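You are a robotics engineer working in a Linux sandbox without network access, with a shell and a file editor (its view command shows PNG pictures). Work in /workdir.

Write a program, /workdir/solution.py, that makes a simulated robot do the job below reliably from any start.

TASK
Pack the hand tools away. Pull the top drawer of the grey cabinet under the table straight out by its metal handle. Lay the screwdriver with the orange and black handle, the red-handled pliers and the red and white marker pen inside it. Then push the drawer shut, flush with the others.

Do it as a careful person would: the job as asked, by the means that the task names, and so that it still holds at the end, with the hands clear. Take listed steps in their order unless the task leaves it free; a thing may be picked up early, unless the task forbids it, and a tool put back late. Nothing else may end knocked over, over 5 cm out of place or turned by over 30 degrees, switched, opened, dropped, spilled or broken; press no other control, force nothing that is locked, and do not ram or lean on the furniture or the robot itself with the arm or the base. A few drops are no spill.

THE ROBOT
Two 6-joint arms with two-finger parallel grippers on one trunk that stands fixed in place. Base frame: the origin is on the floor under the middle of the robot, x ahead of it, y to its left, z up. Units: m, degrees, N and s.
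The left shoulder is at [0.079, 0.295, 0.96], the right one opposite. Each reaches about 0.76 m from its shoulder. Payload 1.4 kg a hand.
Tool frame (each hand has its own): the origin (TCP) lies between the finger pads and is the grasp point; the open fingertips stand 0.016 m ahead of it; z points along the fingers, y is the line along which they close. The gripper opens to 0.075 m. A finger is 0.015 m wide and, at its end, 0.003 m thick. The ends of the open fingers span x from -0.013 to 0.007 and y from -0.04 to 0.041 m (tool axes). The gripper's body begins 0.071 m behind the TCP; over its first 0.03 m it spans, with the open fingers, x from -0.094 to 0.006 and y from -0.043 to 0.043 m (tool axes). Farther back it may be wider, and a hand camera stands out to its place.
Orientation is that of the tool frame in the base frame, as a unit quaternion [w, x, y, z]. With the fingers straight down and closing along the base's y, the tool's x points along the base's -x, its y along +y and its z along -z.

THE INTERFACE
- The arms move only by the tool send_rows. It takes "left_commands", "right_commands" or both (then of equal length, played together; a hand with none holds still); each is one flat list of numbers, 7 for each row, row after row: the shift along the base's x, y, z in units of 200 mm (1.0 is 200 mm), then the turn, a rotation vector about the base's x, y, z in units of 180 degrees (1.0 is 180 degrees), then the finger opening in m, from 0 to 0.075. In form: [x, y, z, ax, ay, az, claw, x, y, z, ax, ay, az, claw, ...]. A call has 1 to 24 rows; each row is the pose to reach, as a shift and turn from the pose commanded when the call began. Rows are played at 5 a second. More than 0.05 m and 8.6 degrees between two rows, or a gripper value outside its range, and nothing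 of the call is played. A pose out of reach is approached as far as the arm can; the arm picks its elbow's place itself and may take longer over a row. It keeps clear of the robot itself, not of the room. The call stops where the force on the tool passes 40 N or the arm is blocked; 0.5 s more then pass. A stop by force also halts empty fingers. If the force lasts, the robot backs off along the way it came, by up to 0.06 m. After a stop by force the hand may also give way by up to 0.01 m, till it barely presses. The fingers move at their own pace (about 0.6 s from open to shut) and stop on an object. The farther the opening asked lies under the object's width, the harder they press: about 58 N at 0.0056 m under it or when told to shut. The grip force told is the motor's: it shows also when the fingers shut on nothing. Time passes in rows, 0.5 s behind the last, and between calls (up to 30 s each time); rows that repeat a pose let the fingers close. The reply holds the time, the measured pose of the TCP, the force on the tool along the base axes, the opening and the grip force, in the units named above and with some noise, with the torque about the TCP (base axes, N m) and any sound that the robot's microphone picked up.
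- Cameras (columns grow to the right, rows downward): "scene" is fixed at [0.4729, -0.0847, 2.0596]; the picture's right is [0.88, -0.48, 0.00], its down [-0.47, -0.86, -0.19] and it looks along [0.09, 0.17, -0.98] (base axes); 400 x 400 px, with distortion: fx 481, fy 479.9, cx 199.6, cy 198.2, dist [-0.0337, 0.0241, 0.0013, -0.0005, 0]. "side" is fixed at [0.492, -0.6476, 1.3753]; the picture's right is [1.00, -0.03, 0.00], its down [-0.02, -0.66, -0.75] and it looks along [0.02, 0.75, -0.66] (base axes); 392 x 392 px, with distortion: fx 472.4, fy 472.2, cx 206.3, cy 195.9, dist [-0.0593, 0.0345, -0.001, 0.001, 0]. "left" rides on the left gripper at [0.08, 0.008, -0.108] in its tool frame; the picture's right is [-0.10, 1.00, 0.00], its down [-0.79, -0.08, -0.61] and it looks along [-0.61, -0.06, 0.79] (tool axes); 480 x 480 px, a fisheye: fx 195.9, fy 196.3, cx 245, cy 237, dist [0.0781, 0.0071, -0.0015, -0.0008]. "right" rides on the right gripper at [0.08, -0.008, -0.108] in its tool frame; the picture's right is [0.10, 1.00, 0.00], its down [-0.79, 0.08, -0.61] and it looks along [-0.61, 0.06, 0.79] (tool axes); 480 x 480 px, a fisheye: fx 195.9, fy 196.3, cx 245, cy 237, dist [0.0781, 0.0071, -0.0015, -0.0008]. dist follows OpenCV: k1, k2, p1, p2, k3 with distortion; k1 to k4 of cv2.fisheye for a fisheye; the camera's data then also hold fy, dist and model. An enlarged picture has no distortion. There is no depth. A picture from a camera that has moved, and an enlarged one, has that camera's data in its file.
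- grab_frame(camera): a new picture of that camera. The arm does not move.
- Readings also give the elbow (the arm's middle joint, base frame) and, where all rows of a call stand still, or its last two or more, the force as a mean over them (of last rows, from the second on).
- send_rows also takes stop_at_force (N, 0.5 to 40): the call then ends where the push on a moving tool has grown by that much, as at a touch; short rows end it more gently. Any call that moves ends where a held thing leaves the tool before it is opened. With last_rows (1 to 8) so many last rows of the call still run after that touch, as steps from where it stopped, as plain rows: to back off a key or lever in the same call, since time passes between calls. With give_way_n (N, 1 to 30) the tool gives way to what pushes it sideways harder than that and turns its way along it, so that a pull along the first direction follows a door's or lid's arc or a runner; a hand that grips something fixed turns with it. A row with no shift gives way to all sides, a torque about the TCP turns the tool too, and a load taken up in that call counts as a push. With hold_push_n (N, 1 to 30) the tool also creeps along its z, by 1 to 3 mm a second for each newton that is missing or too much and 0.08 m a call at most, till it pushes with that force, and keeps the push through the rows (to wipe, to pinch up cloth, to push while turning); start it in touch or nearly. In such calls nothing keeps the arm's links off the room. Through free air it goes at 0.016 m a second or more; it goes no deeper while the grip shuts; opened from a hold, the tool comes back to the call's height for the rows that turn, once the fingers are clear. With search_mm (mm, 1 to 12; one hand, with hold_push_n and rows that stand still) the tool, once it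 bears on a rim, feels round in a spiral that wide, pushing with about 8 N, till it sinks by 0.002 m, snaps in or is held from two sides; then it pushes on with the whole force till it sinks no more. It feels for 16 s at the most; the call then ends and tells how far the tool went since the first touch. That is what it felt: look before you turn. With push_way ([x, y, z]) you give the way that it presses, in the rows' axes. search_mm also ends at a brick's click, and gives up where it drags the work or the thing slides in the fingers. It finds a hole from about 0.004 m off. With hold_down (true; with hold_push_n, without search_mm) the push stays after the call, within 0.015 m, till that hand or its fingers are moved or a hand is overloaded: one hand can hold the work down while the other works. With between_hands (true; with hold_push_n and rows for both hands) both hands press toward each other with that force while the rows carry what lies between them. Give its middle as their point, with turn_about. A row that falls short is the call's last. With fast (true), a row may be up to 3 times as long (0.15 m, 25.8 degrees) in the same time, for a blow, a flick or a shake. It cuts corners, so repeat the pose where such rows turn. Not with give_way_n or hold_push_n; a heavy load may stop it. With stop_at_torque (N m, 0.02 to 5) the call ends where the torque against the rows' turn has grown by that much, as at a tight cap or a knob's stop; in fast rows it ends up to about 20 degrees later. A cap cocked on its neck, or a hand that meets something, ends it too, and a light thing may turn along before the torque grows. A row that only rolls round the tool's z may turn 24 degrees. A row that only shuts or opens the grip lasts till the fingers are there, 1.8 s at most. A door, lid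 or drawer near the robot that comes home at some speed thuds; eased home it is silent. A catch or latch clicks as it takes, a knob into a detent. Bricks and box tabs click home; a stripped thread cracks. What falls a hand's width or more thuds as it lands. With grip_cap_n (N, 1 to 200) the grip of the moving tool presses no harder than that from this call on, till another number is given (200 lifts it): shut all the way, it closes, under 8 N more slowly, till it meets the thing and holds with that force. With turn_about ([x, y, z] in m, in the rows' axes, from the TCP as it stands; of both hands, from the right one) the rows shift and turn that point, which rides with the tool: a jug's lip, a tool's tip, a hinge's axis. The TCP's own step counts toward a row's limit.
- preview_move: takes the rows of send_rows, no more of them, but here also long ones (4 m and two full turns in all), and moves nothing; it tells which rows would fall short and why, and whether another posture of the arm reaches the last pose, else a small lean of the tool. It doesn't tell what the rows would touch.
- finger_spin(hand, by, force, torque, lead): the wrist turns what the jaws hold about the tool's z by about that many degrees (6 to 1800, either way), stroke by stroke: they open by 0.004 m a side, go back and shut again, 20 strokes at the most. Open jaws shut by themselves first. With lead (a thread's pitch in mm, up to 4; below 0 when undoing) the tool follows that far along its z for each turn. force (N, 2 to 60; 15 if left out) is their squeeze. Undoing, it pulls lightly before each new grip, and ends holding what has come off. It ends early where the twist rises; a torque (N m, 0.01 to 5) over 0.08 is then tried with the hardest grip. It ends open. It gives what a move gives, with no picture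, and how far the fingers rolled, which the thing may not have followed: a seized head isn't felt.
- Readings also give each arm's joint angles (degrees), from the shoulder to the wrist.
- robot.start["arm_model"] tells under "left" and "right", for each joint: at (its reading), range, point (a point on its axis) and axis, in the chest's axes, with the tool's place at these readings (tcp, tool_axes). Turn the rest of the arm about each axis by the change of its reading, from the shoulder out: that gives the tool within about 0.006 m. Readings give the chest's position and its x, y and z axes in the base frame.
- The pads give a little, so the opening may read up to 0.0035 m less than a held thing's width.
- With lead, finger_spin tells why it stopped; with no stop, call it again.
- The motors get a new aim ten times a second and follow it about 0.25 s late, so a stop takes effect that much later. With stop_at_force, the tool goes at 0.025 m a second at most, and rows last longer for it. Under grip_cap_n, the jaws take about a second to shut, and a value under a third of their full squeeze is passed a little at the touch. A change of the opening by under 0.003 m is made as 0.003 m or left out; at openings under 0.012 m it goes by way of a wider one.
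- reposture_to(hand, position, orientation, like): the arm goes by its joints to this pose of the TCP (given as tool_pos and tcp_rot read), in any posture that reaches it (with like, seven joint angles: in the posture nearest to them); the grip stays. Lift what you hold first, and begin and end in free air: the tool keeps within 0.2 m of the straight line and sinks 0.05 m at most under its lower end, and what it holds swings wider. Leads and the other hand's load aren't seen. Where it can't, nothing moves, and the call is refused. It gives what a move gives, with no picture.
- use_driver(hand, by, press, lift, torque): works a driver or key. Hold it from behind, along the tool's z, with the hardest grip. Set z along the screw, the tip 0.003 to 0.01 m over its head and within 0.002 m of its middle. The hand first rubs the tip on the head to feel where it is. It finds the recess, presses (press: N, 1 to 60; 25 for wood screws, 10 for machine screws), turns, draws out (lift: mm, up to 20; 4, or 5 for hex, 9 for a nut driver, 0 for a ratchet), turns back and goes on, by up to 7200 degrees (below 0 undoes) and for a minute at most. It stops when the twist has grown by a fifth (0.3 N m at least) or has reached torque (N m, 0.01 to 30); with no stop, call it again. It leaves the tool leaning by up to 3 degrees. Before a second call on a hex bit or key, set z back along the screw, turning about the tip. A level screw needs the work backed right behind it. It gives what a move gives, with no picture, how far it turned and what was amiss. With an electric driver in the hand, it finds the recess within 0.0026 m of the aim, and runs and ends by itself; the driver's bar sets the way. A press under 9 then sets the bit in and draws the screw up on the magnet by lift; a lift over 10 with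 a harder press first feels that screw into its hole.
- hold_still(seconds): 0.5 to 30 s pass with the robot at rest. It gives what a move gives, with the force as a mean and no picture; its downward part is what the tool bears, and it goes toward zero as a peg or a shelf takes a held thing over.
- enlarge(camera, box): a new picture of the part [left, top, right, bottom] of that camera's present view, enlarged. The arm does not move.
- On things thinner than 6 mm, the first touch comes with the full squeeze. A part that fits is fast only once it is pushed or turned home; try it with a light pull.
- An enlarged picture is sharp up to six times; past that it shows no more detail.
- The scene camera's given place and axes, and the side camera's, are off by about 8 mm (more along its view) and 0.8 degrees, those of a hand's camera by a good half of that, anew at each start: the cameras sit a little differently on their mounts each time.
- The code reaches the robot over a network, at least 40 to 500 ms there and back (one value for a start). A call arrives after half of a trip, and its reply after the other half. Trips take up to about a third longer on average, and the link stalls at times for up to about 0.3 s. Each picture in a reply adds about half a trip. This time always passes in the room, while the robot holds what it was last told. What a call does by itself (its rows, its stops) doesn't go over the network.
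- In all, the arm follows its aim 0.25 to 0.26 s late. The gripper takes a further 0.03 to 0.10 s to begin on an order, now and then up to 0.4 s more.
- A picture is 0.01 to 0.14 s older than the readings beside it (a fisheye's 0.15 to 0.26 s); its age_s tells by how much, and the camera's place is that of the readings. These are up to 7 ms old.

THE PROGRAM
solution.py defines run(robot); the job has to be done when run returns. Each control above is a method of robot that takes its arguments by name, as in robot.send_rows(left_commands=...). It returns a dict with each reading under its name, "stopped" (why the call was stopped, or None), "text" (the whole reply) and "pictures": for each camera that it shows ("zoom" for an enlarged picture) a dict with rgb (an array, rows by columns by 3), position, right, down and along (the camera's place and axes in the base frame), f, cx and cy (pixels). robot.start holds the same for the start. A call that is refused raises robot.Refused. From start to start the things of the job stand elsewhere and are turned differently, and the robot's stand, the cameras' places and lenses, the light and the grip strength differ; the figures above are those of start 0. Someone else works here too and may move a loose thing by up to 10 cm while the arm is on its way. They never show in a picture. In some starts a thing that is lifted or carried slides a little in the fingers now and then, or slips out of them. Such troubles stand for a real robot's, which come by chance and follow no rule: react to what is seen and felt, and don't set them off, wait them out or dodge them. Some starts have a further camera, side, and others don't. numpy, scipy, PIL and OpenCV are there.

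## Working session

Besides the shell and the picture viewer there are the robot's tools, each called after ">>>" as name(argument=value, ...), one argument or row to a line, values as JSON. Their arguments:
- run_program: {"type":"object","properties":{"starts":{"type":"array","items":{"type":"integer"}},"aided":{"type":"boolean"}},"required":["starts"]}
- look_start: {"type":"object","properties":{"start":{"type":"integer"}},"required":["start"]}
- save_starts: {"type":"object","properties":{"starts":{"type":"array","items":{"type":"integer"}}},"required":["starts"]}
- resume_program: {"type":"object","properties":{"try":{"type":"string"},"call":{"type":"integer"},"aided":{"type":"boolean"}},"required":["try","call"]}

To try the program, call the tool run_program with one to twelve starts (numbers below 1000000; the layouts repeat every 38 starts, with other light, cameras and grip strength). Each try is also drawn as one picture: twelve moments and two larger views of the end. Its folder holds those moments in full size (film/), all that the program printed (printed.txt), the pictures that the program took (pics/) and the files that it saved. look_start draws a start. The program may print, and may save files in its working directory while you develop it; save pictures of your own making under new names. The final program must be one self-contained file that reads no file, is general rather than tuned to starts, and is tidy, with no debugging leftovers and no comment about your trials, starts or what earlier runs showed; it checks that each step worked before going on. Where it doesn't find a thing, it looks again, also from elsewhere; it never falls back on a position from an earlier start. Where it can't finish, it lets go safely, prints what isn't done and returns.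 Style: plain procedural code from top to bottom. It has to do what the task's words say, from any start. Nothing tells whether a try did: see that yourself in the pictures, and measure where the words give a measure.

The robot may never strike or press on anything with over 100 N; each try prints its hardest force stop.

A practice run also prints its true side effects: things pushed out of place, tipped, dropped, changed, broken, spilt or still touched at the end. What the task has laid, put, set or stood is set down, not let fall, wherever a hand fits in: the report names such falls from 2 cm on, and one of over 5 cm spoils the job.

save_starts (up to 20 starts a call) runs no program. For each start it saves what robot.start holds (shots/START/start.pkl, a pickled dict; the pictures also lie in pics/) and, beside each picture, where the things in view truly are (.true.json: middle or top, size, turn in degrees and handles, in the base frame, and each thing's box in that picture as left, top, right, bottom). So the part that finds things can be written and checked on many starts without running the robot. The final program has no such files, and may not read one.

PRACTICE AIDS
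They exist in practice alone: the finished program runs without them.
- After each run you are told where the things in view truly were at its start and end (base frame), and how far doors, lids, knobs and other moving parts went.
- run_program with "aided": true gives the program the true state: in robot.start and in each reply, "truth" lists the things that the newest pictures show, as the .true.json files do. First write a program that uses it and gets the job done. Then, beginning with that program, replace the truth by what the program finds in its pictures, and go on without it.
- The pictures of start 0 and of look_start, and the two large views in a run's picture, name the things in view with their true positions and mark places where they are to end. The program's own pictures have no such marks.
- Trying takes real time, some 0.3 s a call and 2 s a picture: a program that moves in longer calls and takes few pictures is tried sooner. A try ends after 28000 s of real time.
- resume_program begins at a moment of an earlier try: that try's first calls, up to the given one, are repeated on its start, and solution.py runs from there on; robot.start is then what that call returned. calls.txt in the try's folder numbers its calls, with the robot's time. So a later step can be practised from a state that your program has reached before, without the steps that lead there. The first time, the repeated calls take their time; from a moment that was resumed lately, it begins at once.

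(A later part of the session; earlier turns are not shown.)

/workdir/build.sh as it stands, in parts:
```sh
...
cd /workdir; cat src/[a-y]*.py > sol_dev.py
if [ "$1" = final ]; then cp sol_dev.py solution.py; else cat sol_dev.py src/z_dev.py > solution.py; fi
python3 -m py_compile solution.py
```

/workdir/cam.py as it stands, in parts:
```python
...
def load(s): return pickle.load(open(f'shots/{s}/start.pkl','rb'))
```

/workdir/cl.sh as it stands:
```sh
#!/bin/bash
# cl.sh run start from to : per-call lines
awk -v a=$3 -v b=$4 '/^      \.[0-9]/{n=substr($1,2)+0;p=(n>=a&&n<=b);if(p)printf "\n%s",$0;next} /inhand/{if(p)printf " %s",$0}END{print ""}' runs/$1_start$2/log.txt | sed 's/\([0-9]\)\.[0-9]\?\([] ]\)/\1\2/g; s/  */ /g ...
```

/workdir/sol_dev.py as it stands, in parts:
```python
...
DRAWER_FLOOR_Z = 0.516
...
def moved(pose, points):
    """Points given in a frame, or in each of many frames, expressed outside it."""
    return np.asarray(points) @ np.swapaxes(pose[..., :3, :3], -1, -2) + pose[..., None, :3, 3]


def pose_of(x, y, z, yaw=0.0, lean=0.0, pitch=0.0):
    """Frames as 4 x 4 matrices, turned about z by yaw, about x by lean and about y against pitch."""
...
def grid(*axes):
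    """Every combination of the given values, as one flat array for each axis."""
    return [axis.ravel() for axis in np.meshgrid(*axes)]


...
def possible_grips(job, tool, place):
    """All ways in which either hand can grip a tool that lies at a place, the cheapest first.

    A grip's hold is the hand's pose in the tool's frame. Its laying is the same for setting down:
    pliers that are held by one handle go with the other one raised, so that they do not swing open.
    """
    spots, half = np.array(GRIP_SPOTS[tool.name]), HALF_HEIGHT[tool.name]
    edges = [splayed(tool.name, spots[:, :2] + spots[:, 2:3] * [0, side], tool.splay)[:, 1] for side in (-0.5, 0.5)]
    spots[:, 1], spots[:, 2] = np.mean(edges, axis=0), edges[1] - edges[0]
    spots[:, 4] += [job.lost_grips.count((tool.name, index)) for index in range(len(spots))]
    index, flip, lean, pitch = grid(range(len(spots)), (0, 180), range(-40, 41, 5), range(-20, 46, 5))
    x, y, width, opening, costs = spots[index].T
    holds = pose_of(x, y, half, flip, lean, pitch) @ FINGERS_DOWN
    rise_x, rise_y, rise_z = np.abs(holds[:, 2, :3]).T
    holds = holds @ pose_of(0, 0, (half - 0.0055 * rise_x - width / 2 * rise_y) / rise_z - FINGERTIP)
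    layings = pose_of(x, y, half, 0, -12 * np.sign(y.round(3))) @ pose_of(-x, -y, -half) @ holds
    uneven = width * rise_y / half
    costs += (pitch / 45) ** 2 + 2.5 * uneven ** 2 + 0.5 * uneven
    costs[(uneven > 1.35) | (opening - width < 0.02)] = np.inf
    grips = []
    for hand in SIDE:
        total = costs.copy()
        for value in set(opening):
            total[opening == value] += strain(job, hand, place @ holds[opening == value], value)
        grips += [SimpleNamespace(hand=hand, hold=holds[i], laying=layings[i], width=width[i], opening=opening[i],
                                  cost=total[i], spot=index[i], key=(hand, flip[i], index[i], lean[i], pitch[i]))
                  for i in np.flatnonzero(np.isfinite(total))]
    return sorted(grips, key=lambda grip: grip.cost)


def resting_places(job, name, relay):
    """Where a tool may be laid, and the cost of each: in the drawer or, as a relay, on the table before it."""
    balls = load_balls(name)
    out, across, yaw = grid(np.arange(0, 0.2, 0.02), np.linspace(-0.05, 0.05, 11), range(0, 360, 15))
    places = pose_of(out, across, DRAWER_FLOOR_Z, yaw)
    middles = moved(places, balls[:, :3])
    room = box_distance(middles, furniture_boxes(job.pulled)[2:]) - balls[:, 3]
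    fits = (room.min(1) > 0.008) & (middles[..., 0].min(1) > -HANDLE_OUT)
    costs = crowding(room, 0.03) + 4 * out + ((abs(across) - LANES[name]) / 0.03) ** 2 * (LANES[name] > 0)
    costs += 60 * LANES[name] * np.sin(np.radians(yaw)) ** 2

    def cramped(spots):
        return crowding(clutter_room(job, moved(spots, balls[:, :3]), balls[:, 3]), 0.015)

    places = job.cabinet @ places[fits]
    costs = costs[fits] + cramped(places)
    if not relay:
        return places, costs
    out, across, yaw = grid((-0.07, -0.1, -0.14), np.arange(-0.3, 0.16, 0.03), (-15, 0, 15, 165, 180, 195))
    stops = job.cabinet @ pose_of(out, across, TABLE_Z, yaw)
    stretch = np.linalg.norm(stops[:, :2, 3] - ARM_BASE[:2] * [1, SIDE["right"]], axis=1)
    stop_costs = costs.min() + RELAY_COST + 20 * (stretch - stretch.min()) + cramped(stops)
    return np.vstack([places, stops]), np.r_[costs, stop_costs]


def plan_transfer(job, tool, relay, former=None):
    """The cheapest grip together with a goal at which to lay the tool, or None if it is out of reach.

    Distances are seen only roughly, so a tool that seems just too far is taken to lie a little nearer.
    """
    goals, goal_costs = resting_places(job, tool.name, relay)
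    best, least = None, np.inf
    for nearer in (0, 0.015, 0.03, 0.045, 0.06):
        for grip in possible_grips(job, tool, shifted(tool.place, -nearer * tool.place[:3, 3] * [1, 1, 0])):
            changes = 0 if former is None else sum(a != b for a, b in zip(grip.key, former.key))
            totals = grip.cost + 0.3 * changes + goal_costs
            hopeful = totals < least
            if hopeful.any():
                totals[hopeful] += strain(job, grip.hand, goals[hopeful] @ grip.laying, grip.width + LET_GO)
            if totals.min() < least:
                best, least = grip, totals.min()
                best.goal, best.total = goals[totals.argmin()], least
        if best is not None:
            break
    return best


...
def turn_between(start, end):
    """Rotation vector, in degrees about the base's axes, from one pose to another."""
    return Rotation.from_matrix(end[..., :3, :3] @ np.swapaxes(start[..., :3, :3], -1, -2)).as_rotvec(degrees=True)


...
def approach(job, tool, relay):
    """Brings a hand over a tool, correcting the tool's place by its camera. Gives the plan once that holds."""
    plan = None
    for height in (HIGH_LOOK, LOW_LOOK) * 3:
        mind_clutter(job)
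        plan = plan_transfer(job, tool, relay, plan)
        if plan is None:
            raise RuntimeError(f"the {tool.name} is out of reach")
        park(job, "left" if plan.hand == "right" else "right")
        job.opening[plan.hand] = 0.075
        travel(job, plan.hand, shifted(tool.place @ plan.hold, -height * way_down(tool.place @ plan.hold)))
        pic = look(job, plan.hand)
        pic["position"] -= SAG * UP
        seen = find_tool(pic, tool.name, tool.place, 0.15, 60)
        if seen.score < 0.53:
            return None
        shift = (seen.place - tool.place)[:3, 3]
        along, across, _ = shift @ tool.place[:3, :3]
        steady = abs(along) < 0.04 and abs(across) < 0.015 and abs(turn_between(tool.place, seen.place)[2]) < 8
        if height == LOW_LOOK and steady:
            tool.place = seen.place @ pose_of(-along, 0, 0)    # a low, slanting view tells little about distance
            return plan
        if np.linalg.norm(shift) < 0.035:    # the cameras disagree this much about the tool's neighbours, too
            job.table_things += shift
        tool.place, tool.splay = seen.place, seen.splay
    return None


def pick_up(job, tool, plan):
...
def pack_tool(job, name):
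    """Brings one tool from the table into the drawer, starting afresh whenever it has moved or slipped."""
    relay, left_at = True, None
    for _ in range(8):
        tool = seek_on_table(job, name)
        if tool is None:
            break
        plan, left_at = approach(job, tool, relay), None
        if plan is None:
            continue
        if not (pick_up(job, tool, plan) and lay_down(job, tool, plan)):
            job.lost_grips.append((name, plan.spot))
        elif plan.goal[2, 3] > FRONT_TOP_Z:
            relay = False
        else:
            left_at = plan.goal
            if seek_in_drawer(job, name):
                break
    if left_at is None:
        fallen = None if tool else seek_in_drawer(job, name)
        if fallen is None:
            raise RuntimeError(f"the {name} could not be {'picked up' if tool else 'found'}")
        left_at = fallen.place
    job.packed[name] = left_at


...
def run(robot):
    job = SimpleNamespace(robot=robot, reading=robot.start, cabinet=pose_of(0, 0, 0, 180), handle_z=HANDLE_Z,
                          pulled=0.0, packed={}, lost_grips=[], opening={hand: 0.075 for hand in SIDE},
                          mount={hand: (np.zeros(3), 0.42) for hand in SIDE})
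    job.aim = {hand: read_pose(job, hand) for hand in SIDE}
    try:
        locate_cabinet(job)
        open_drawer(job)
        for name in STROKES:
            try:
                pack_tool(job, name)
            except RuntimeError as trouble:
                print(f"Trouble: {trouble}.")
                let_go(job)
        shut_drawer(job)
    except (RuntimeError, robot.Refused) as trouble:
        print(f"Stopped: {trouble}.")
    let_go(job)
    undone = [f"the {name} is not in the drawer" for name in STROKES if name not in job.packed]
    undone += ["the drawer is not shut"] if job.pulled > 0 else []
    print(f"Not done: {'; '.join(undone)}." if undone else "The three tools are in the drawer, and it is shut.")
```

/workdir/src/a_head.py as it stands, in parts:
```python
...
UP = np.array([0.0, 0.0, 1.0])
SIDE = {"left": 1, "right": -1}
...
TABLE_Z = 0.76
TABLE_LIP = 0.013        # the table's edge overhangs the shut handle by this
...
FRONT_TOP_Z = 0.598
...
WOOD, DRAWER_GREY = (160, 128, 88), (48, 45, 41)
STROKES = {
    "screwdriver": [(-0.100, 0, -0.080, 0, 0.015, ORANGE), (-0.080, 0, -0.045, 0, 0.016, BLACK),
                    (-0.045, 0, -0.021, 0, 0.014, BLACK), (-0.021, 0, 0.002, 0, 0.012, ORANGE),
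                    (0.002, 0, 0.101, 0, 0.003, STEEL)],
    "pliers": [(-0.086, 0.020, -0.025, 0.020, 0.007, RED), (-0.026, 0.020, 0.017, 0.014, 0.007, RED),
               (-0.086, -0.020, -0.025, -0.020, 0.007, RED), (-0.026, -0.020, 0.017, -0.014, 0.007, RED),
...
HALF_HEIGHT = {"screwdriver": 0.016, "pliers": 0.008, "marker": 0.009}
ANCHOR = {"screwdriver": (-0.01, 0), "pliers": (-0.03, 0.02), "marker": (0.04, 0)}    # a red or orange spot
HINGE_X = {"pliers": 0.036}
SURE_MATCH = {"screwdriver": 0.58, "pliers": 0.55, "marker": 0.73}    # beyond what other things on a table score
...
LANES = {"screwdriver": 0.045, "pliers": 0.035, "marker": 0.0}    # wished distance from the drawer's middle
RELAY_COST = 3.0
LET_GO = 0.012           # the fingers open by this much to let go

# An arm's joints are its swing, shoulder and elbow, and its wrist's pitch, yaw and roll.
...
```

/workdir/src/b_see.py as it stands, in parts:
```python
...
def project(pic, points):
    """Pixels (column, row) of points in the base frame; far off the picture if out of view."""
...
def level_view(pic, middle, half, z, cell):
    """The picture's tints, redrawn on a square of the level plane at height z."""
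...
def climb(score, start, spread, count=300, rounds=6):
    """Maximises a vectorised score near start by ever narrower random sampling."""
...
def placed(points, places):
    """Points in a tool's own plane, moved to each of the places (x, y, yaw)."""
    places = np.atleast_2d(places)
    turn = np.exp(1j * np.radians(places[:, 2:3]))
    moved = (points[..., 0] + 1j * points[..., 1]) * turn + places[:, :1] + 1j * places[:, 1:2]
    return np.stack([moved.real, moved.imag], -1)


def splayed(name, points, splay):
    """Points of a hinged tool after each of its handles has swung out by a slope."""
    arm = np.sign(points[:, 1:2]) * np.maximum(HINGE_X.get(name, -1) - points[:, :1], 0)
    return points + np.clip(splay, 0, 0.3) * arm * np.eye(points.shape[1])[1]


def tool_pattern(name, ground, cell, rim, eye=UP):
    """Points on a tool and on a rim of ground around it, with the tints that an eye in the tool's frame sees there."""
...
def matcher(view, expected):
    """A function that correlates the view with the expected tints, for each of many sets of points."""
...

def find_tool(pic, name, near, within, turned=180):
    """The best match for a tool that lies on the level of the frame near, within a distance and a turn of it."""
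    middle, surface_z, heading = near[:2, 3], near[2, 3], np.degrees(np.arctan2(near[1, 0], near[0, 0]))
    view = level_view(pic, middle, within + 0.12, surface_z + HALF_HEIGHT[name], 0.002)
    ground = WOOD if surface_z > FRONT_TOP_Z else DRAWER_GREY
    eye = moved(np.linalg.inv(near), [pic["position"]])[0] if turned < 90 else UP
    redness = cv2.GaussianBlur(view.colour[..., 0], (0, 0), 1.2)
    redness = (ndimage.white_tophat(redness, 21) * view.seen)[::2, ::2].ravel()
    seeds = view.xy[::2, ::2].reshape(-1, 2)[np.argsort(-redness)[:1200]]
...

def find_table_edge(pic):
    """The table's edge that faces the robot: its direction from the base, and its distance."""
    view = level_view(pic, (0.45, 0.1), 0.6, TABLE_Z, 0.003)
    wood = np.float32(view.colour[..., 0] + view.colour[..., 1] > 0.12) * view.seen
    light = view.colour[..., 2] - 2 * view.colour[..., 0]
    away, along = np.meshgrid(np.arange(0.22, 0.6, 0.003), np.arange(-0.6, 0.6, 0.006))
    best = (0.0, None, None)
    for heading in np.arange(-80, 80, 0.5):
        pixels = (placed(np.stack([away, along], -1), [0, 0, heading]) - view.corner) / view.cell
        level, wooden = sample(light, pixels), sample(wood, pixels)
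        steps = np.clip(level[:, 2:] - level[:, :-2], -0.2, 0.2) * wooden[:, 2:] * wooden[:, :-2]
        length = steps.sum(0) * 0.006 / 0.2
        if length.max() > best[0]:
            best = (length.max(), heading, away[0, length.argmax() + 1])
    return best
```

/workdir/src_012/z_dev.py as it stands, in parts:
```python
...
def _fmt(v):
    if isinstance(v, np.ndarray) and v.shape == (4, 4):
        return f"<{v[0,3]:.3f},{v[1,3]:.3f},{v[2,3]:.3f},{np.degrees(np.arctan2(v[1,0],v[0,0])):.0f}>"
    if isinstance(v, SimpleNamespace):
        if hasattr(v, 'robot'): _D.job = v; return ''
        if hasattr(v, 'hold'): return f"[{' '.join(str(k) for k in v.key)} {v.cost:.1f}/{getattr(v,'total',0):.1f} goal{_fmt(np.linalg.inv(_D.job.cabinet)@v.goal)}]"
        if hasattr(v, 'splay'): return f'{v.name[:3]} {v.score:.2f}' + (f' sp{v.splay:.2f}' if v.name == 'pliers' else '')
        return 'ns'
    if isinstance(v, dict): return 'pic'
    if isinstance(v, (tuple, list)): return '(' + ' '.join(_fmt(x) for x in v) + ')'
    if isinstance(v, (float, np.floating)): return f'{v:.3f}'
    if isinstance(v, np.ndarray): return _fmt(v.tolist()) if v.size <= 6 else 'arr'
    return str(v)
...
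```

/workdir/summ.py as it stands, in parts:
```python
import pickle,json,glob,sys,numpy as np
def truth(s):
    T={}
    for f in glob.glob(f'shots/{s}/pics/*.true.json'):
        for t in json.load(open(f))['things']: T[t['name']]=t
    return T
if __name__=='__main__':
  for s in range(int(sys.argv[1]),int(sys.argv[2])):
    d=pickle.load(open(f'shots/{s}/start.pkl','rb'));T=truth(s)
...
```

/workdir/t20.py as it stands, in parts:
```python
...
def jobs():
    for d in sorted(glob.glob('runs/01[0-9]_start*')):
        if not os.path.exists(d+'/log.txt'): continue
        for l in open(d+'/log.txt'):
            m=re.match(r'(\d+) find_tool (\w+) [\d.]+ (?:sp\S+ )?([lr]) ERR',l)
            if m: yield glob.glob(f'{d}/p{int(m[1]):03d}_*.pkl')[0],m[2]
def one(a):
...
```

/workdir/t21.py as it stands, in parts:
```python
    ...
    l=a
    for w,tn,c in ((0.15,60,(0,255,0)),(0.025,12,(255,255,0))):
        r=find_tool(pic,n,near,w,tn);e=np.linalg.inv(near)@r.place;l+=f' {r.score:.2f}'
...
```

View /workdir/v/a.png

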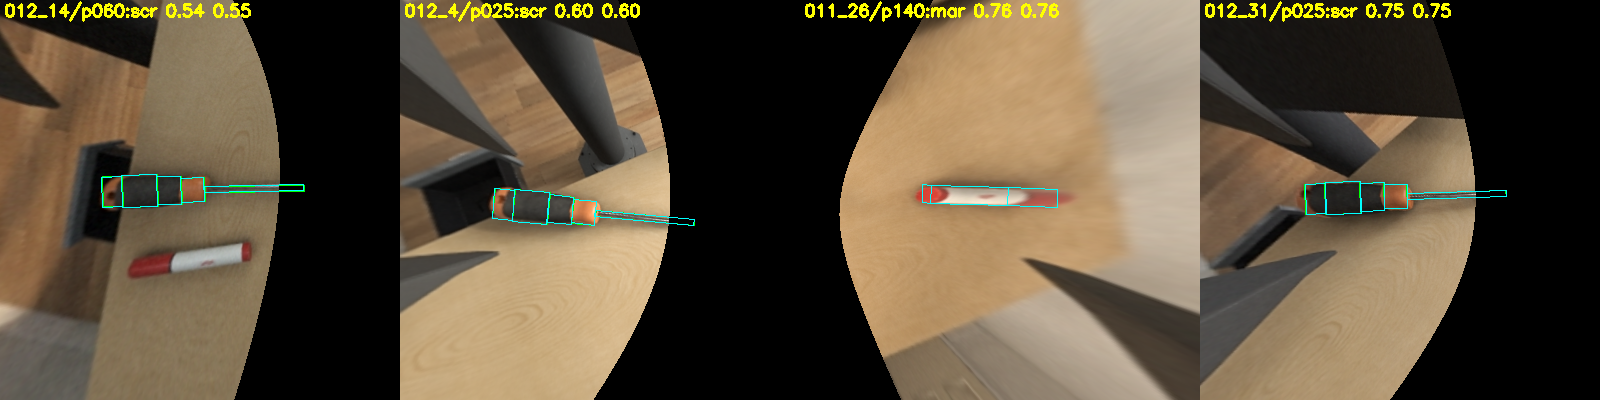

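```bash
cd /workdir && grep '## moved' runs/*/log.txt | grep -v 'slot car' | awk -F'[][]' '{split($2,a," "); if (a[1]*a[1]+a[2]*a[2]>900) print}' | cut -c1-110 | head -20; cat t18.py; cat mock.py
```

```text
runs/009_start26/log.txt:## moved 19 motor armature [ 165. -134.   -1.] 31.0
runs/009_start26/log.txt:## moved 22 cross screwdriver [-42. -41.   0.] 1.0
runs/009_start3/log.txt:## moved 22 cross screwdriver [ -9. -61.   0.] -2.0
runs/009_start3/log.txt:## moved 107 motor armature [-169.  123.   -3.] -125.0
runs/009_start3/log.txt:## moved 107 motor armature [ 169. -123.    3.] 125.0
runs/009_start3/log.txt:## moved 108 motor armature [-169.  123.   -3.] -125.0
runs/009_start3/log.txt:## moved 120 motor armature [ 169. -123.    3.] 125.0
runs/009_start3/log.txt:## moved 121 motor armature [-169.  123.   -3.] -125.0
runs/009_start3/log.txt:## moved 121 motor armature [ 169. -123.    3.] 125.0
runs/009_start37/log.txt:## moved 53 motor armature [-169.  124.   -3.] -125.0
runs/009_start37/log.txt:## moved 56 motor armature [ 169. -124.    3.] 125.0
runs/009_start4/log.txt:## moved 87 motor armature [ 165. -133.   -1.] 31.0
runs/009_start4/log.txt:## moved 109 marker pen [ -26.   48. -893.] -8.0
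runs/009_start4/log.txt:## moved 133 top drawer [35. 35.  0.] 0
runs/009_start4/log.txt:## moved 133 cross screwdriver [35. 35.  0.] 0.0
runs/009_start4/log.txt:## moved 133 pliers [35. 35.  0.] 0.0
runs/009_start4/log.txt:## moved 133 hex key [35. 36.  0.] 0.0
runs/009_start4/log.txt:## moved 139 top drawer [-27. -27.   0.] 0
runs/009_start4/log.txt:## moved 139 cross screwdriver [-27. -27.   0.] 0.0
runs/009_start4/log.txt:## moved 139 pliers [-27. -27.   0.] 0.0
"""score table over saved pictures: python3 t18.py wr wy wb"""
import sys,pickle,glob,re,time
import sol_dev as S
from sol_dev import *
cv2.setNumThreads(1)
S.TINT_WEIGHTS=np.float32(sys.argv[1:4])
N={'screwdriver':'cross screwdriver','pliers':'pliers','marker':'marker pen'}
R={};bad=[]
for lg in sorted(glob.glob('runs/00[89]_*/log.txt')):
    for m in re.finditer(r'^(\d+) find_tool (?:pic )?(\w+)',open(lg).read(),re.M):
        f=glob.glob(lg[:-7]+f'p{int(m[1]):03d}_*.pkl')[0];d=pickle.load(open(f,'rb'));n=m[2];t=d['truth'][N[n]];T=pose_of(*t['centre'][:2],TABLE_Z,t['yaw'])
        if t['centre'][2]<.7: continue
        sc='scene' in f;pic=d['pic']
        near=d['cabinet']@pose_of(-.25,-.2,0);near[2,3]=TABLE_Z
        r=find_tool(pic,n,near,.55) if sc else find_tool(pic,n,T,.15)
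        E=np.linalg.inv(T)@r.place;yaw=turn_between(T,r.place)[2]
        pic=dict(pic);sh=pic.get('shown',np.ones(pic['rgb'].shape[:2],np.uint8)).copy()
        px=project(pic,moved(r.place if abs(yaw)<20 else T,[(x,y,.01) for x in np.linspace(-.11,.11,12) for y in(-.045,0,.045)]));px=px[px[:,0]>-999]
        if len(px)<3: continue
        cv2.fillConvexPoly(sh,cv2.convexHull(np.int32(px)),0);pic['shown']=sh
        fr=find_tool(pic,n,near,.55) if sc else find_tool(pic,n,T,.15)
        R.setdefault((sc,n),[]).append((r.score,fr.score,E[0,3]*1e3,E[1,3]*1e3))
        if abs(yaw)>10 or abs(E[0,3])>.04 or r.score<.62: bad.append(f'{f[14:-4]} {n[0]} {r.score:.2f} {E[0,3]*1e3:.0f} {yaw:.0f} sp{r.splay:.2f}')
print(sys.argv[1:])
for k,v in sorted(R.items()):
    v=np.array(v);print(k,len(v),'true',np.percentile(v[:,0],[0,20,50]).round(2),'false',np.percentile(v[:,1],[50,90,100]).round(2),'rms',np.sqrt((v[:,2:]**2).mean(0)).round())
print(bad)
"""kinematic mock with truth perception"""
import sys,time,pickle,traceback
import sol_dev as S
from sol_dev import *
from summ import truth
N={'screwdriver':'cross screwdriver','pliers':'pliers','marker':'marker pen'}
class Refused(Exception): pass
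class Mock:
    Refused=Refused
    def __init__(s,n,rng=None):
        s.start=pickle.load(open(f'shots/{n}/start.pkl','rb'));T=truth(n);H=T['top drawer']['handles'][0]
        s.cab=pose_of(H[0],H[1],0,-135);s.P={k:pose_of(*T[N[k]]['centre'][:2],TABLE_Z,T[N[k]]['yaw']) for k in N}
        if rng:
            for k in N:
                while True:
                    p=shifted(s.P[k],[*rng.uniform(-.07,.07,2),0])@pose_of(0,0,0,rng.uniform(-180,180) if k!='pliers' else rng.uniform(-30,30))
                    if (np.linalg.inv(s.cab)@p)[0,3]<-0.04 and np.hypot(p[0,3]-.06,p[1,3]-.3)<0.715 and p[0,3]>0.22: break
                s.P[k]=p
        s.r=dict(s.start);s.r['stopped']=None;s.r['text']=''
        s.pose={h:read_pose(SimpleNamespace(reading=s.r),h) for h in SIDE};s.held={};s.pulled=0.;s.worst=(1,'');s.calls=0;s.rows=0;s.self=(1,'');s.over=(0,'');s.jump=(0,'')
    def hold_still(s,seconds): return dict(s.r)
    def grab_frame(s,camera): return dict(pictures=s.start['pictures'])
    def enlarge(s,camera,box): return dict(pictures=dict(zoom=s.start['pictures'][camera]))
    def send_rows(s,left_commands=None,right_commands=None,**kw):
        h='left' if left_commands else 'right';rows=np.reshape(left_commands or right_commands,(-1,7));assert len(rows)<=24
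        s.calls+=1;s.rows+=len(rows)
        d=np.diff(np.vstack([np.zeros(7),rows]),axis=0)
        assert np.linalg.norm(d[:,:3],axis=1).max()*.2<0.05 and np.linalg.norm(d[:,3:6],axis=1).max()*180<8.6,(np.linalg.norm(d[:,:3],axis=1).max()*.2,np.linalg.norm(d[:,3:6],axis=1).max()*180)
        p0=s.pose[h];where='/'.join(f.name for f in traceback.extract_stack()[2:-2])
        for row in rows:
            p=shifted(p0,row[:3]*.2);p[:3,:3]=Rotation.from_rotvec(row[3:6]*np.pi).as_matrix()@p0[:3,:3]
            s.jump=max(s.jump,(round(abs(joints_for(h,p)[0]-joints_for(h,s.pose[h])[0]).max()),where));s.pose[h]=p
            L=np.linalg.inv(s.cab)@p;g=row[6]
            push='shut_drawer' in where
            if push and L[2,3]<.61:
                tip=moved(L,[(0,0,.016)])[0,0]+HANDLE_OUT;s.pulled=max(0,min(s.pulled,tip-.006));p=shifted(p,s.cab[:3,0]*max(0,-tip))
            if g==0 and h not in s.held and not push and 'park' not in where:
                if np.linalg.norm(L[:3,3]-[s.pulled,0,HANDLE_Z])<0.02: s.held[h]=('bar',None)
                for k in N:
                    if np.linalg.norm(moved(s.P[k],tool_balls(k)[:,:3])-p[:3,3],axis=1).min()<0.04: s.held[h]=(k,None)
            if g>0 and h in s.held:
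                k=s.held.pop(h)[0]
                if k in N: P=s.P[k];s.P[k]=pose_of(*P[:3,3],np.degrees(np.arctan2(P[1,0],P[0,0])))
            if h in s.held: g={'bar':.012,'marker':.018,'pliers':.015,'screwdriver':.03}[s.held[h][0]]
            if h in s.held and s.held[h][0]=='pliers' and abs((np.linalg.inv(s.P['pliers'])@p)[1,3])<.008: g=.048
            floor=TABLE_Z if L[0,3]<TABLE_LIP and L[2,3]>0.7 else DRAWER_FLOOR_Z
            low=moved(p,[(x,y*g/2,.016) for x in(-.005,.006) for y in(-1,1)])[:,2].min()
            p=shifted(p,UP*max(0,floor-low));load=[]
            if h in s.held:
                k,rel=s.held[h]
                if k=='bar':
                    s.pulled=float(np.clip(L[0,3],0,.315));p=shifted(p,s.cab[:3,0]*(s.pulled-L[0,3]))
                else:
                    if rel is None or low<floor: rel=np.linalg.inv(p)@shifted(s.P[k],UP*(floor-s.P[k][2,3]));s.held[h]=(k,rel)
                    s.P[k]=p@rel;b=tool_balls(k);b[:,:3]=moved(rel,b[:,:3]);b[:,3]-=0.004;load=[b]
                    c=(np.linalg.inv(s.cab)@s.P[k])[:3,3]
                    if c[0]>0: s.over=max(s.over,(round(max(abs(c[1]),c[0]-s.pulled+0.16),3),k))
            q,ok=joints_for(h,p);m,r=body_balls(h,q,g,load)
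            c=box_distance(moved(np.linalg.inv(s.cab),m),furniture_boxes(s.pulled))-r
            s.worst=min(s.worst,(round(c.min(),3),f'b{c.argmin()} '+where));c=box_distance(m,ROBOT_BOXES)-r
            s.self=min(s.self,(round(c.min(),3),f'b{c.argmin()} '+where))
        s.r[h+'_tool_pos']=p[:3,3].tolist();s.r[h+'_tcp_rot']=np.roll(Rotation.from_matrix(p[:3,:3]).as_quat(),1).tolist();s.r[h+'_finger_gap']=g;s.r[h+'_force']=[0,0,700*max(0,floor-low)]
        return dict(s.r)
PL=[];_ld=S.lay_down
def ld(job,tool,p):
    G=np.linalg.inv(job.cabinet)@p.goal;PL.append(f'{p.hand[0]}{p.total:.0f}'+('>' if G[2,3]>.7 else f'({G[0,3]*100:.0f},{G[1,3]*100:.0f},{np.degrees(np.arctan2(G[1,0],G[0,0])):.0f})'));return _ld(job,tool,p)
S.lay_down=ld
def one(n,rng=None):
    m=Mock(n,rng)
    S.find_table_edge=lambda pic:(0.6,45.,-m.cab[:3,3]@m.cab[:3,0]-TABLE_LIP+(rng.uniform(-.035,.035) if rng else 0))
    S.find_cabinet=lambda *a:(m.cab,0.8)
    S.find_tool=lambda pic,name,near,*a:SimpleNamespace(name=name,place=m.P[name],splay=0,score=0.8*(abs(m.P[name][2,3]-near[2,3])<0.05))
    def nc(job,pic,tool):
        job.table_things=np.vstack([moved(m.P[k],np.insert(tool_pattern(k,WOOD,0.004,0)[0],2,.012,axis=1)) for k in N if k!=tool.name])
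    S.print=lambda t:None if 'three' in t else print(n,t)
    S.note_clutter=nc;t=time.time();err=''
    try: S.run(m)
    except Exception as e: err=repr(e)+'/'.join(f.name for f in traceback.extract_tb(e.__traceback__)[2:])
    err+=' '.join(PL);PL.clear()
    f=lambda w:f'{w[0]} {w[1]}'
    print(n,'in' if all(p[2,3]<.6 for p in m.P.values()) else 'NOT',round(m.pulled,3) or '',err,'ROOM '+f(m.worst) if m.worst[0]<-0.0025 else '','SELF '+f(m.self) if m.self[0]<0.005 else '','OVER '+f(m.over) if m.over[0]>0.07 else '','JUMP '+f(m.jump) if m.jump[0]>15 else '',flush=True)
if __name__=='__main__':
    rng=np.random.default_rng(int(sys.argv[3])) if len(sys.argv)>3 else None
    for n in range(int(sys.argv[1]),38,int(sys.argv[2])): one(n,rng)
```

```bash
cd /workdir && ./cl.sh 012 14 174 190; ./cl.sh 012 14 208 217; ./cl.sh 012 4 116 126
```

```text
 .174 r6 [454 89 811] lag [-5 -8 -15] rot [-1 1 -0] F [-1 -1 -1] gap 0.0751 0 [46 52 71 25 100 15]
 .175 r3 [464 100 806] lag [-1 -0 5] rot [-0 0 0] F [-8 -8 1] gap 0.0751 0 [46 54 69 23 100 15]
 .176 r1 [465 99 803] lag [1 1 7] rot [0 -0 0] F [1 1 1] gap 0.0751 0 [46 54 71 21 100 15]
 .177 r1 [462 95 795] lag [-0 0 4] rot [0 -0 0] F [2 1 0] gap 0.0751 0 [46 54 73 20 100 15]
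 .178 r1 [462 96 794] lag [0 1 7] rot [0 -0 0] F [0 0 2] gap 0.0751 0 [46 54 73 19 100 15]
 .179 r1 [463 97 789] lag [1 1 8] rot [0 -0 0] F [0 0 1] gap 0.0751 0 [46 54 73 18 100 15]
 .180 r1 [462 96 784] lag [1 1 8] rot [0 -0 0] F [3 3 1] gap 0.0751 0 [46 55 74 17 100 15]
 .181 r1 [462 95 779] lag [1 1 8] rot [0 -0 0] F [0 0 2] gap 0.0751 0 [46 55 74 16 100 15]
 .182 r1 [461 95 772] lag [1 1 6] rot [0 -0 0] F [-0 0 2] gap 0.0751 0 [46 56 74 16 100 15]
 .183 r1 [461 96 769] lag [0 2 8] rot [0 -0 0] F [-0 0 1] gap 0.0751 0 [46 56 75 15 100 15]
 .184 r1 [462 95 769] lag [1 2 12] rot [0 -0 0] F [-1 0 3] gap 0.0751 0 [46 56 75 15 100 15]
 .185 r1 [461 95 768] lag [1 2 17] rot [0 -0 0] F [-0 -0 5] gap 0.0751 0 [46 56 75 14 100 15]
 .186 r1 [462 94 768] lag [2 1 17] rot [0 -0 -0] F [-2 -1 5] gap 0.067 0 [46 56 75 14 101 15]
 .187 r1 [462 95 768] lag [2 1 17] rot [0 -0 -0] F [-6 -6 6] gap 0.0602 0 [46 56 75 14 101 15]
 .188 r1 [463 95 768] lag [2 1 16] rot [0 -0 -0] F [-3 -3 6] gap 0.054 9 [46 56 75 14 101 15]
 .189 r6 [463 95 768] lag [2 1 16] rot [0 -0 -0] F [-2 -1 6] gap 0.0532 48 [46 56 75 14 101 15] ih [20 6 15] 3 1
 .190 r24 [461 92 841] lag [31 229 -14] rot [-0 0 -30] F [-0 0 -0] gap 0 38 [46 50 69 28 100 14] ih [22 8 -56] 2 1

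 .208 r1 [462 88 768] lag [-1 0 7] rot [0 -0 0] F [-4 -5 3] gap 0.0751 0 [46 56 76 14 99 13]
 .209 r1 [462 89 768] lag [-2 -0 12] rot [0 -0 0] F [-6 -6 4] gap 0.0751 0 [46 56 76 14 99 13]
 .210 r1 [462 89 768] lag [-2 -0 17] rot [0 -0 0] F [-8 -6 6] gap 0.0751 0 [46 56 76 14 99 13]
 .211 r1 [464 90 768] lag [-0 1 16] rot [0 -0 -0] F [-6 -5 5] gap 0.067 0 [46 56 76 13 99 13]
 .212 r1 [465 90 768] lag [0 1 16] rot [0 -0 -0] F [-6 -6 5] gap 0.0602 0 [46 56 76 14 100 13]
 .213 r1 [465 90 767] lag [0 1 16] rot [0 -0 -0] F [-9 -8 5] gap 0.054 14 [46 56 76 14 99 13]
 .214 r6 [465 90 768] lag [1 1 16] rot [0 -0 -0] F [-7 -6 4] gap 0.0535 48 [46 56 76 14 99 13] ih [20 6 15] 4 1
 .215 r24 [427 -135 850] lag [-7 -2 -11] rot [-0 2 -0] F [5 1 -2] gap 0.0532 48 [19 21 113 21 69 -35] ih [23 -1 14] 4 4
 .216 r17 [481 -84 568] lag [-8 -6 -3] rot [-0 1 0] F [-3 -3 4] gap 0.0532 48 [23 77 89 -14 70 -32] ih [21 -3 17] 3 4
 .217 r2 [487 -79 553] lag [-8 -5 -4] rot [-0 1 0] F [-4 -2 2] gap 0.0532 48 [23 81 84 -13 70 -31] ih [22 -3 17] 3 4

 .116 r1 [680 -30 782] lag [-1 1 4] rot [-0 -0 -0] F [-15 -5 1] gap 0.0549 0 [22 76 38 19 75 -41]
 .117 r1 [683 -30 782] lag [-0 1 9] rot [0 -0 -0] F [-8 -2 2] gap 0.0549 0 [22 77 37 19 75 -41]
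 .118 r1 [684 -30 782] lag [1 2 14] rot [0 -0 -0] F [-9 -3 2] gap 0.0549 0 [22 77 37 18 75 -41]
 .119 r1 [685 -29 782] lag [2 3 17] rot [0 -0 -0] F [-4 -1 4] gap 0.0549 0 [22 78 37 18 75 -41]
 .120 r1 [685 -29 782] lag [2 2 20] rot [0 -0 0] F [-10 -3 4] gap 0.0549 0 [22 78 37 18 75 -41]
 .121 r1 [686 -30 780] lag [2 3 20] rot [0 -0 0] F [-10 -3 5] gap 0.044 0 [22 78 36 18 74 -41]
 .122 r1 [687 -30 777] lag [1 3 19] rot [0 -0 0] F [-16 -5 5] gap 0.033 0 [22 79 35 19 74 -41]
 .123 r1 [688 -29 776] lag [2 4 20] rot [0 -0 0] F [-10 -3 4] gap 0.0221 0 [22 80 34 19 74 -42]
 .124 r1 [688 -29 776] lag [2 4 23] rot [0 -0 0] F [-8 -3 5] gap 0.0221 0 [22 80 34 19 74 -42]
 .125 r6 [691 -29 776] lag [5 4 23] rot [1 -1 0] F [-5 -1 5] gap 0.0165 59 [22 80 34 18 74 -42] ih [-6 -4 9] -1 36
 .126 r21 [636 -3 850] lag [164 -109 23] rot [-0 1 1] F [-0 -0 -0] gap 0 45 [26 60 54 19 77 -39] ih [16 68 -61] -11 126
```

```bash
cd /workdir && python3 - <<'E'
s=open('src/b_see.py').read()
a=s.index('def find_tool');b=s.index('def find_table_edge')
s=s[:a]+'''def find_tool(pic, name, near, within, tracking=False):
    """The best match for a tool that lies on the level of the frame near, within a distance of it.

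    With tracking, near is where the tool was last seen: it has hardly turned, and has more likely stayed than not.
    """
    middle, surface_z, heading = near[:2, 3], near[2, 3], np.degrees(np.arctan2(near[1, 0], near[0, 0]))
    view = level_view(pic, middle, within + 0.12, surface_z + HALF_HEIGHT[name], 0.002)
    ground = WOOD if surface_z > FRONT_TOP_Z else DRAWER_GREY
    eye, turned = ((pic["position"] - near[:3, 3]) @ near[:3, :3], 30) if tracking else (UP, 180)
    redness = cv2.GaussianBlur(view.colour[..., 0], (0, 0), 1.2)
    redness = (ndimage.white_tophat(redness, 21) * view.seen)[::2, ::2].ravel()
    seeds = view.xy[::2, ::2].reshape(-1, 2)[np.argsort(-redness)[:1200]]

    def doubt(middles):
        distance = np.linalg.norm(middles - middle, axis=-1)
        return (distance > within) + 0.12 * tracking * np.minimum(distance / 0.06, 1) ** 2

    points, expected = tool_pattern(name, ground, 0.0066, 0.012, eye)
    likeness, starts, scores = matcher(view, expected), [], []
    for splay, turn in product((0, 0.12, 0.24) if name in HINGE_X else (0,), range(-turned, turned, 6)):
        outline = placed(splayed(name, np.vstack([ANCHOR[name], points]), splay), [0, 0, heading + turn])[0]
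        middles = seeds - outline[0]
        starts.append(np.c_[middles, np.tile([heading + turn, 1, 1, splay], (len(seeds), 1))])
        scores.append(likeness(middles[:, None] + outline[1:]) - doubt(middles))
    starts, scores = np.vstack(starts), np.hstack(scores)

    points, expected = tool_pattern(name, ground, 0.002, 0.01, eye)
    likeness = matcher(view, expected)

    def fit(trials):
        """Scores trials of x, y, yaw, scale in length, scale in width and splay."""
        shapes = splayed(name, points, trials[:, 5:, None]) * trials[:, None, 3:5]
        return likeness(placed(shapes, trials)) - ((trials[:, 3:5] - 1) ** 2).sum(1)

    results = []
    for _ in range(3):
        start = starts[scores.argmax()]
        best, score = climb(fit, start, [0.004, 0.004, 3, 0.04, 0.04, 0.03], count=120)
        results.append((best, score - doubt(best[:2])))
        alike = np.cos(np.radians(starts[:, 2] - start[2])) > 0.8
        scores[alike & (np.linalg.norm(starts[:, :2] - start[:2], axis=1) < 0.025)] = -1
    (x, y, yaw, _, _, splay), score = max(results, key=lambda result: result[1])
    return SimpleNamespace(name=name, place=pose_of(x, y, surface_z, yaw), splay=splay, score=score)


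'''+s[b:]
open('src/b_see.py','w').write(s)
s=open('src/f_job.py').read()
s=s.replace('''        seen = find_tool(pic, tool.name, tool.place, 0.15, 60)
        if seen.score < 0.53:
            return None
''','''        seen = find_tool(pic, tool.name, tool.place, 0.15, tracking=True)
        if seen.score < 0.47:
            break
''')
s=s.replace('''        tool.place, tool.splay = seen.place, seen.splay
    return None
''','''        tool.place, tool.splay = seen.place, seen.splay
    job.setbacks[tool.name].append(plan.traits)
    return None
''')
s=s.replace("job.lost_grips.append((name, plan.spot))","job.setbacks[name].append(plan.traits)")
s=s.replace('''pulled=0.0, packed={}, lost_grips=[], opening={hand: 0.075 for hand in SIDE},
                          mount={hand: (np.zeros(3), 0.42) for hand in SIDE})''','''pulled=0.0, packed={}, setbacks={name: [] for name in STROKES},
                          opening=dict.fromkeys(SIDE, 0.075), mount=dict.fromkeys(SIDE, (np.zeros(3), 0.42)))''')
open('src/f_job.py','w').write(s)
s=open('src/d_plan.py').read()
s=s.replace('''    spots[:, 4] += [job.lost_grips.count((tool.name, index)) for index in range(len(spots))]
''','')
s=s.replace('''        total = costs.copy()
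''','''        traits = np.stack(np.broadcast_arrays(SIDE[hand], flip, index, lean, pitch), -1)
        total = costs + sum((traits == failed) @ SETBACK_COSTS for failed in job.setbacks[tool.name])
''')
s=s.replace('''cost=total[i], spot=index[i], key=(hand, flip[i], index[i], lean[i], pitch[i]))
                  for i in''','''cost=total[i], traits=traits[i]) for i in''')
s=s.replace('''            changes = 0 if former is None else sum(a != b for a, b in zip(grip.key, former.key))
''','''            changes = 0 if former is None else (grip.traits != former.traits).sum()
''')
s=s.replace("best.goal, best.total = goals[totals.argmin()], least","best.goal = goals[totals.argmin()]")
s=s.replace('''    out, across, yaw = grid((-0.07, -0.1, -0.14), np.arange(-0.3, 0.16, 0.03), (-15, 0, 15, 165, 180, 195))
    stops = job.cabinet @ pose_of(out, across, TABLE_Z, yaw)
''','''    inward, across, yaw = grid((0, 0.03, 0.06), np.arange(-0.3, 0.16, 0.03), (-15, 0, 15, 165, 180, 195))
    stops = job.cabinet @ pose_of(TABLE_LIP + balls[:, 0].min() - inward, across, TABLE_Z, yaw)
''')
open('src/d_plan.py','w').write(s)
s=open('src/a_head.py').read()
s=s.replace("RELAY_COST = 3.0\n","RELAY_COST = 3.0\nSETBACK_COSTS = np.array([0.3, 0.3, 0.6, 0, 0])    # for sharing hand, flip, spot, lean or pitch with a failed grip\n")
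open('src/a_head.py','w').write(s)
s=open('src/z_dev.py').read()
s=s.replace("""[{' '.join(str(k) for k in v.key)} {v.cost:.1f}/{getattr(v,'total',0):.1f} goal""","""[{v.hand} {' '.join(str(k) for k in v.traits[1:])} {v.cost:.1f} goal""")
open('src/z_dev.py','w').write(s)
s=open('mock.py').read()
s=s.replace("p.total","p.cost").replace("near,*a:","near,*a,**k:")
open('mock.py','w').write(s)
s=open('t21.py').read()
s=s.replace("((0.15,60,(0,255,0)),(0.025,12,(255,255,0)))","((0.15,False,(0,255,0)),(0.15,True,(255,255,0)))")
open('t21.py','w').write(s)
E
./build.sh; cat > t22.py <<'E'
"""scene/side pictures of saved starts: true and false scores, table edge"""
import sys,pickle,glob
from multiprocessing import Pool
from sol_dev import *
from summ import truth
N={'screwdriver':'cross screwdriver','pliers':'pliers','marker':'marker pen'}
def one(n):
    cv2.setNumThreads(1)
    st=pickle.load(open(f'shots/{n}/start.pkl','rb'));T=truth(n);H=T['top drawer']['handles'][0];cab=pose_of(H[0],H[1],0,-135)
    pic=st['pictures']['scene'];l,h,d=find_table_edge(pic);out=[]
    for k in N:
        t=T[N[k]];P=pose_of(*t['centre'][:2],TABLE_Z,t['yaw']);r=find_tool(pic,k,cab@pose_of(-.25,-.2,TABLE_Z),.55);e=np.linalg.inv(P)@r.place
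        p2=dict(pic);sh=np.ones(pic['rgb'].shape[:2],np.uint8);px=project(pic,moved(P,[(x,y,.01) for x in(-.12,.12) for y in(-.05,.05)]));cv2.fillConvexPoly(sh,cv2.convexHull(np.int32(px)),0);p2['shown']=sh
        f=find_tool(p2,k,cab@pose_of(-.25,-.2,TABLE_Z),.55)
        out.append((n,k,round(float(r.score),2),round(np.hypot(*e[:2,3])*1000),round(turn_between(P,r.place)[2]),round(float(f.score),2)))
    return (n,round(float(l),2),float(h),round(float(d+cab[:3,3]@cab[:3,0]+TABLE_LIP),3),'side' in st['pictures']),out
if __name__=='__main__':
    R=Pool(2).map(one,[int(a) for a in sys.argv[1:]])
    print('edge',sorted([r[0] for r in R],key=lambda e:e[1])[:5],'bad',[r[0] for r in R if abs(r[0][2]-45)>2.5 or abs(r[0][3])>.035],'no side',[r[0][0] for r in R if not r[0][4]])
    for k in N:
        S=[o for r in R for o in r[1] if o[1]==k];print(k,'low',[(o[0],*o[2:5]) for o in sorted(S,key=lambda o:o[2])[:8]],'false',sorted([(o[5],o[0]) for o in S])[-4:],'wrong accepted',[(o[0],*o[2:5]) for o in S if o[2]>SURE_MATCH[k] and (o[3]>45 or abs(o[4])>10)])
E
time OMP_NUM_THREADS=1 python3 t22.py $(seq 0 37)
```

```text
edge [(10, 0.41, 45.0, 0.012, True), (11, 0.44, 44.5, -0.002, True), (22, 0.45, 44.0, 0.006, True), (8, 0.48, 44.5, 0.018, True), (24, 0.48, 44.5, 0.009, True)] bad [(30, 0.73, 45.0, 0.037, True)] no side []
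screwdriver low [(37, 0.41, 134, 177), (2, 0.42, 272, -159), (22, 0.42, 235, 25), (21, 0.43, 21, -4), (5, 0.44, 465, 58), (24, 0.44, 359, -48), (25, 0.44, 116, 159), (13, 0.45, 261, -33)] false [(0.45, 13), (0.45, 18), (0.45, 34), (0.45, 36)] wrong accepted [(7, 0.66, 100, 179), (8, 0.71, 106, 178), (16, 0.69, 99, -180), (29, 0.71, 131, 178), (30, 0.64, 146, -176), (33, 0.59, 97, 166), (35, 0.7, 97, -180)]
pliers low [(11, 0.44, 64, -180), (6, 0.57, 11, 0), (31, 0.77, 20, 0), (32, 0.77, 16, 0), (1, 0.78, 11, 0), (21, 0.79, 29, -1), (22, 0.79, 28, 0), (33, 0.79, 4, -1)] false [(0.36, 10), (0.41, 22), (0.43, 25), (0.59, 30)] wrong accepted [(30, 0.85, 54, 0)]
marker low [(29, 0.68, 349, -134), (3, 0.72, 98, -179), (28, 0.75, 71, -178), (4, 0.77, 6, 2), (12, 0.81, 9, -2), (33, 0.81, 13, -2), (37, 0.81, 27, -1), (14, 0.82, 13, 0)] false [(0.7, 15), (0.71, 10), (0.71, 13), (0.71, 24)] wrong accepted [(28, 0.75, 71, -178)]
real	3m3.503s
user	5m39.940s
sys	0m4.356s
```

```bash
cd /workdir && grep -l enlarge runs/*/solution.py | cut -c1-8 | sort -u | tr '\n' ' '; ls runs/*/pics/*zoom* 2>/dev/null | head -5; cat > t23.py <<'E'
"""flip margin of the tool in logged table views"""
import sys,pickle,glob,re,os
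from multiprocessing import Pool
from sol_dev import *
N={'scr':('screwdriver','cross screwdriver'),'mar':('marker','marker pen')}
def jobs():
    seen=set()
    for d in sorted(glob.glob('runs/0*_start*'))[::-1]:
        if not os.path.exists(d+'/log.txt') or int(d[5:8])<8: continue
        for l in open(d+'/log.txt'):
            m=re.match(r'(\d+) find_tool (?:pic )?(scr)',l)
            if m:
                f=glob.glob(f'{d}/p{int(m[1]):03d}_*.pkl')[0];k=(d[9:],f.split('_')[-1],int(m[1])//40)
                if k not in seen: seen.add(k);yield f,m[2]
def one(a):
    cv2.setNumThreads(1)
    f,k=a;d=pickle.load(open(f,'rb'));pic=dict(d['pic']);n,tn=N[k];t=d['truth'].get(tn)
    if not t: return None
    z=TABLE_Z if t['centre'][2]>.6 else DRAWER_FLOOR_Z
    near=pose_of(*t['centre'][:2],z,t['yaw'])
    r=find_tool(pic,n,near,0.06,True);r=find_tool(pic,n,r.place,0.04,True)
    r2=find_tool(pic,n,r.place@pose_of(-0.098,0,0,180),0.04,True)
    return f.split('_')[-1][:5]+('D' if z<.6 else ''),round(float(r.score-r2.score),2),round(float(r.score),2),f[5:-4].replace('start','').split('_')[1]
if __name__=='__main__':
    R=[r for r in Pool(2).map(one,list(jobs())) if r]
    for c in sorted({r[0] for r in R}): print(c,[r[1:] for r in sorted(R) if r[0]==c])
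E
time OMP_NUM_THREADS=1 python3 t23.py
```

```text
runs/003 runs/004 runs/005 runs/006 runs/007 runs/010 runs/003_start0/pics/005_zoom.json
runs/003_start0/pics/005_zoom.png
runs/003_start0/pics/006_zoom.json
runs/003_start0/pics/006_zoom.png
runs/003_start0/pics/019_zoom.json
left. [(0.03, 0.78, '5/p022'), (0.05, 0.75, '29/p027'), (0.05, 0.79, '0/p021'), (0.06, 0.56, '14/p060'), (0.06, 0.56, '14/p081'), (0.06, 0.77, '22/p027'), (0.06, 0.78, '9/p023'), (0.07, 0.75, '31/p022'), (0.07, 0.83, '8/p021'), (0.07, 0.84, '37/p021'), (0.08, 0.78, '26/p021'), (0.08, 0.81, '3/p021'), (0.09, 0.79, '6/p021'), (0.1, 0.82, '14/p022'), (0.14, 0.76, '15/p021'), (0.19, 0.69, '4/p022'), (0.26, 0.75, '4/p049')]
right [(0.25, 0.76, '14/p094')]
rightD [(-0.05, 0.67, '14/p132'), (-0.02, 0.69, '26/p059'), (-0.02, 0.7, '4/p062'), (-0.02, 0.7, '4/p114'), (-0.01, 0.71, '9/p061'), (-0.0, 0.74, '15/p056'), (0.02, 0.7, '29/p063'), (0.04, 0.72, '0/p058'), (0.04, 0.73, '5/p061'), (0.05, 0.72, '3/p058'), (0.05, 0.74, '31/p059')]
scene [(0.02, 0.71, '3/p018'), (0.03, 0.72, '0/p018'), (0.03, 0.72, '37/p018'), (0.03, 0.78, '29/p024'), (0.04, 0.71, '22/p024'), (0.05, 0.71, '26/p018'), (0.05, 0.72, '5/p019'), (0.05, 0.75, '6/p018'), (0.05, 0.75, '9/p020'), (0.07, 0.74, '14/p018'), (0.07, 0.79, '8/p018'), (0.09, 0.76, '31/p018'), (0.11, 0.77, '15/p018'), (0.13, 0.73, '14/p056'), (0.13, 0.73, '14/p084'), (0.13, 0.76, '4/p018'), (0.13, 0.76, '4/p045')]
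real	0m35.999s
user	0m54.645s
sys	0m13.540s
```

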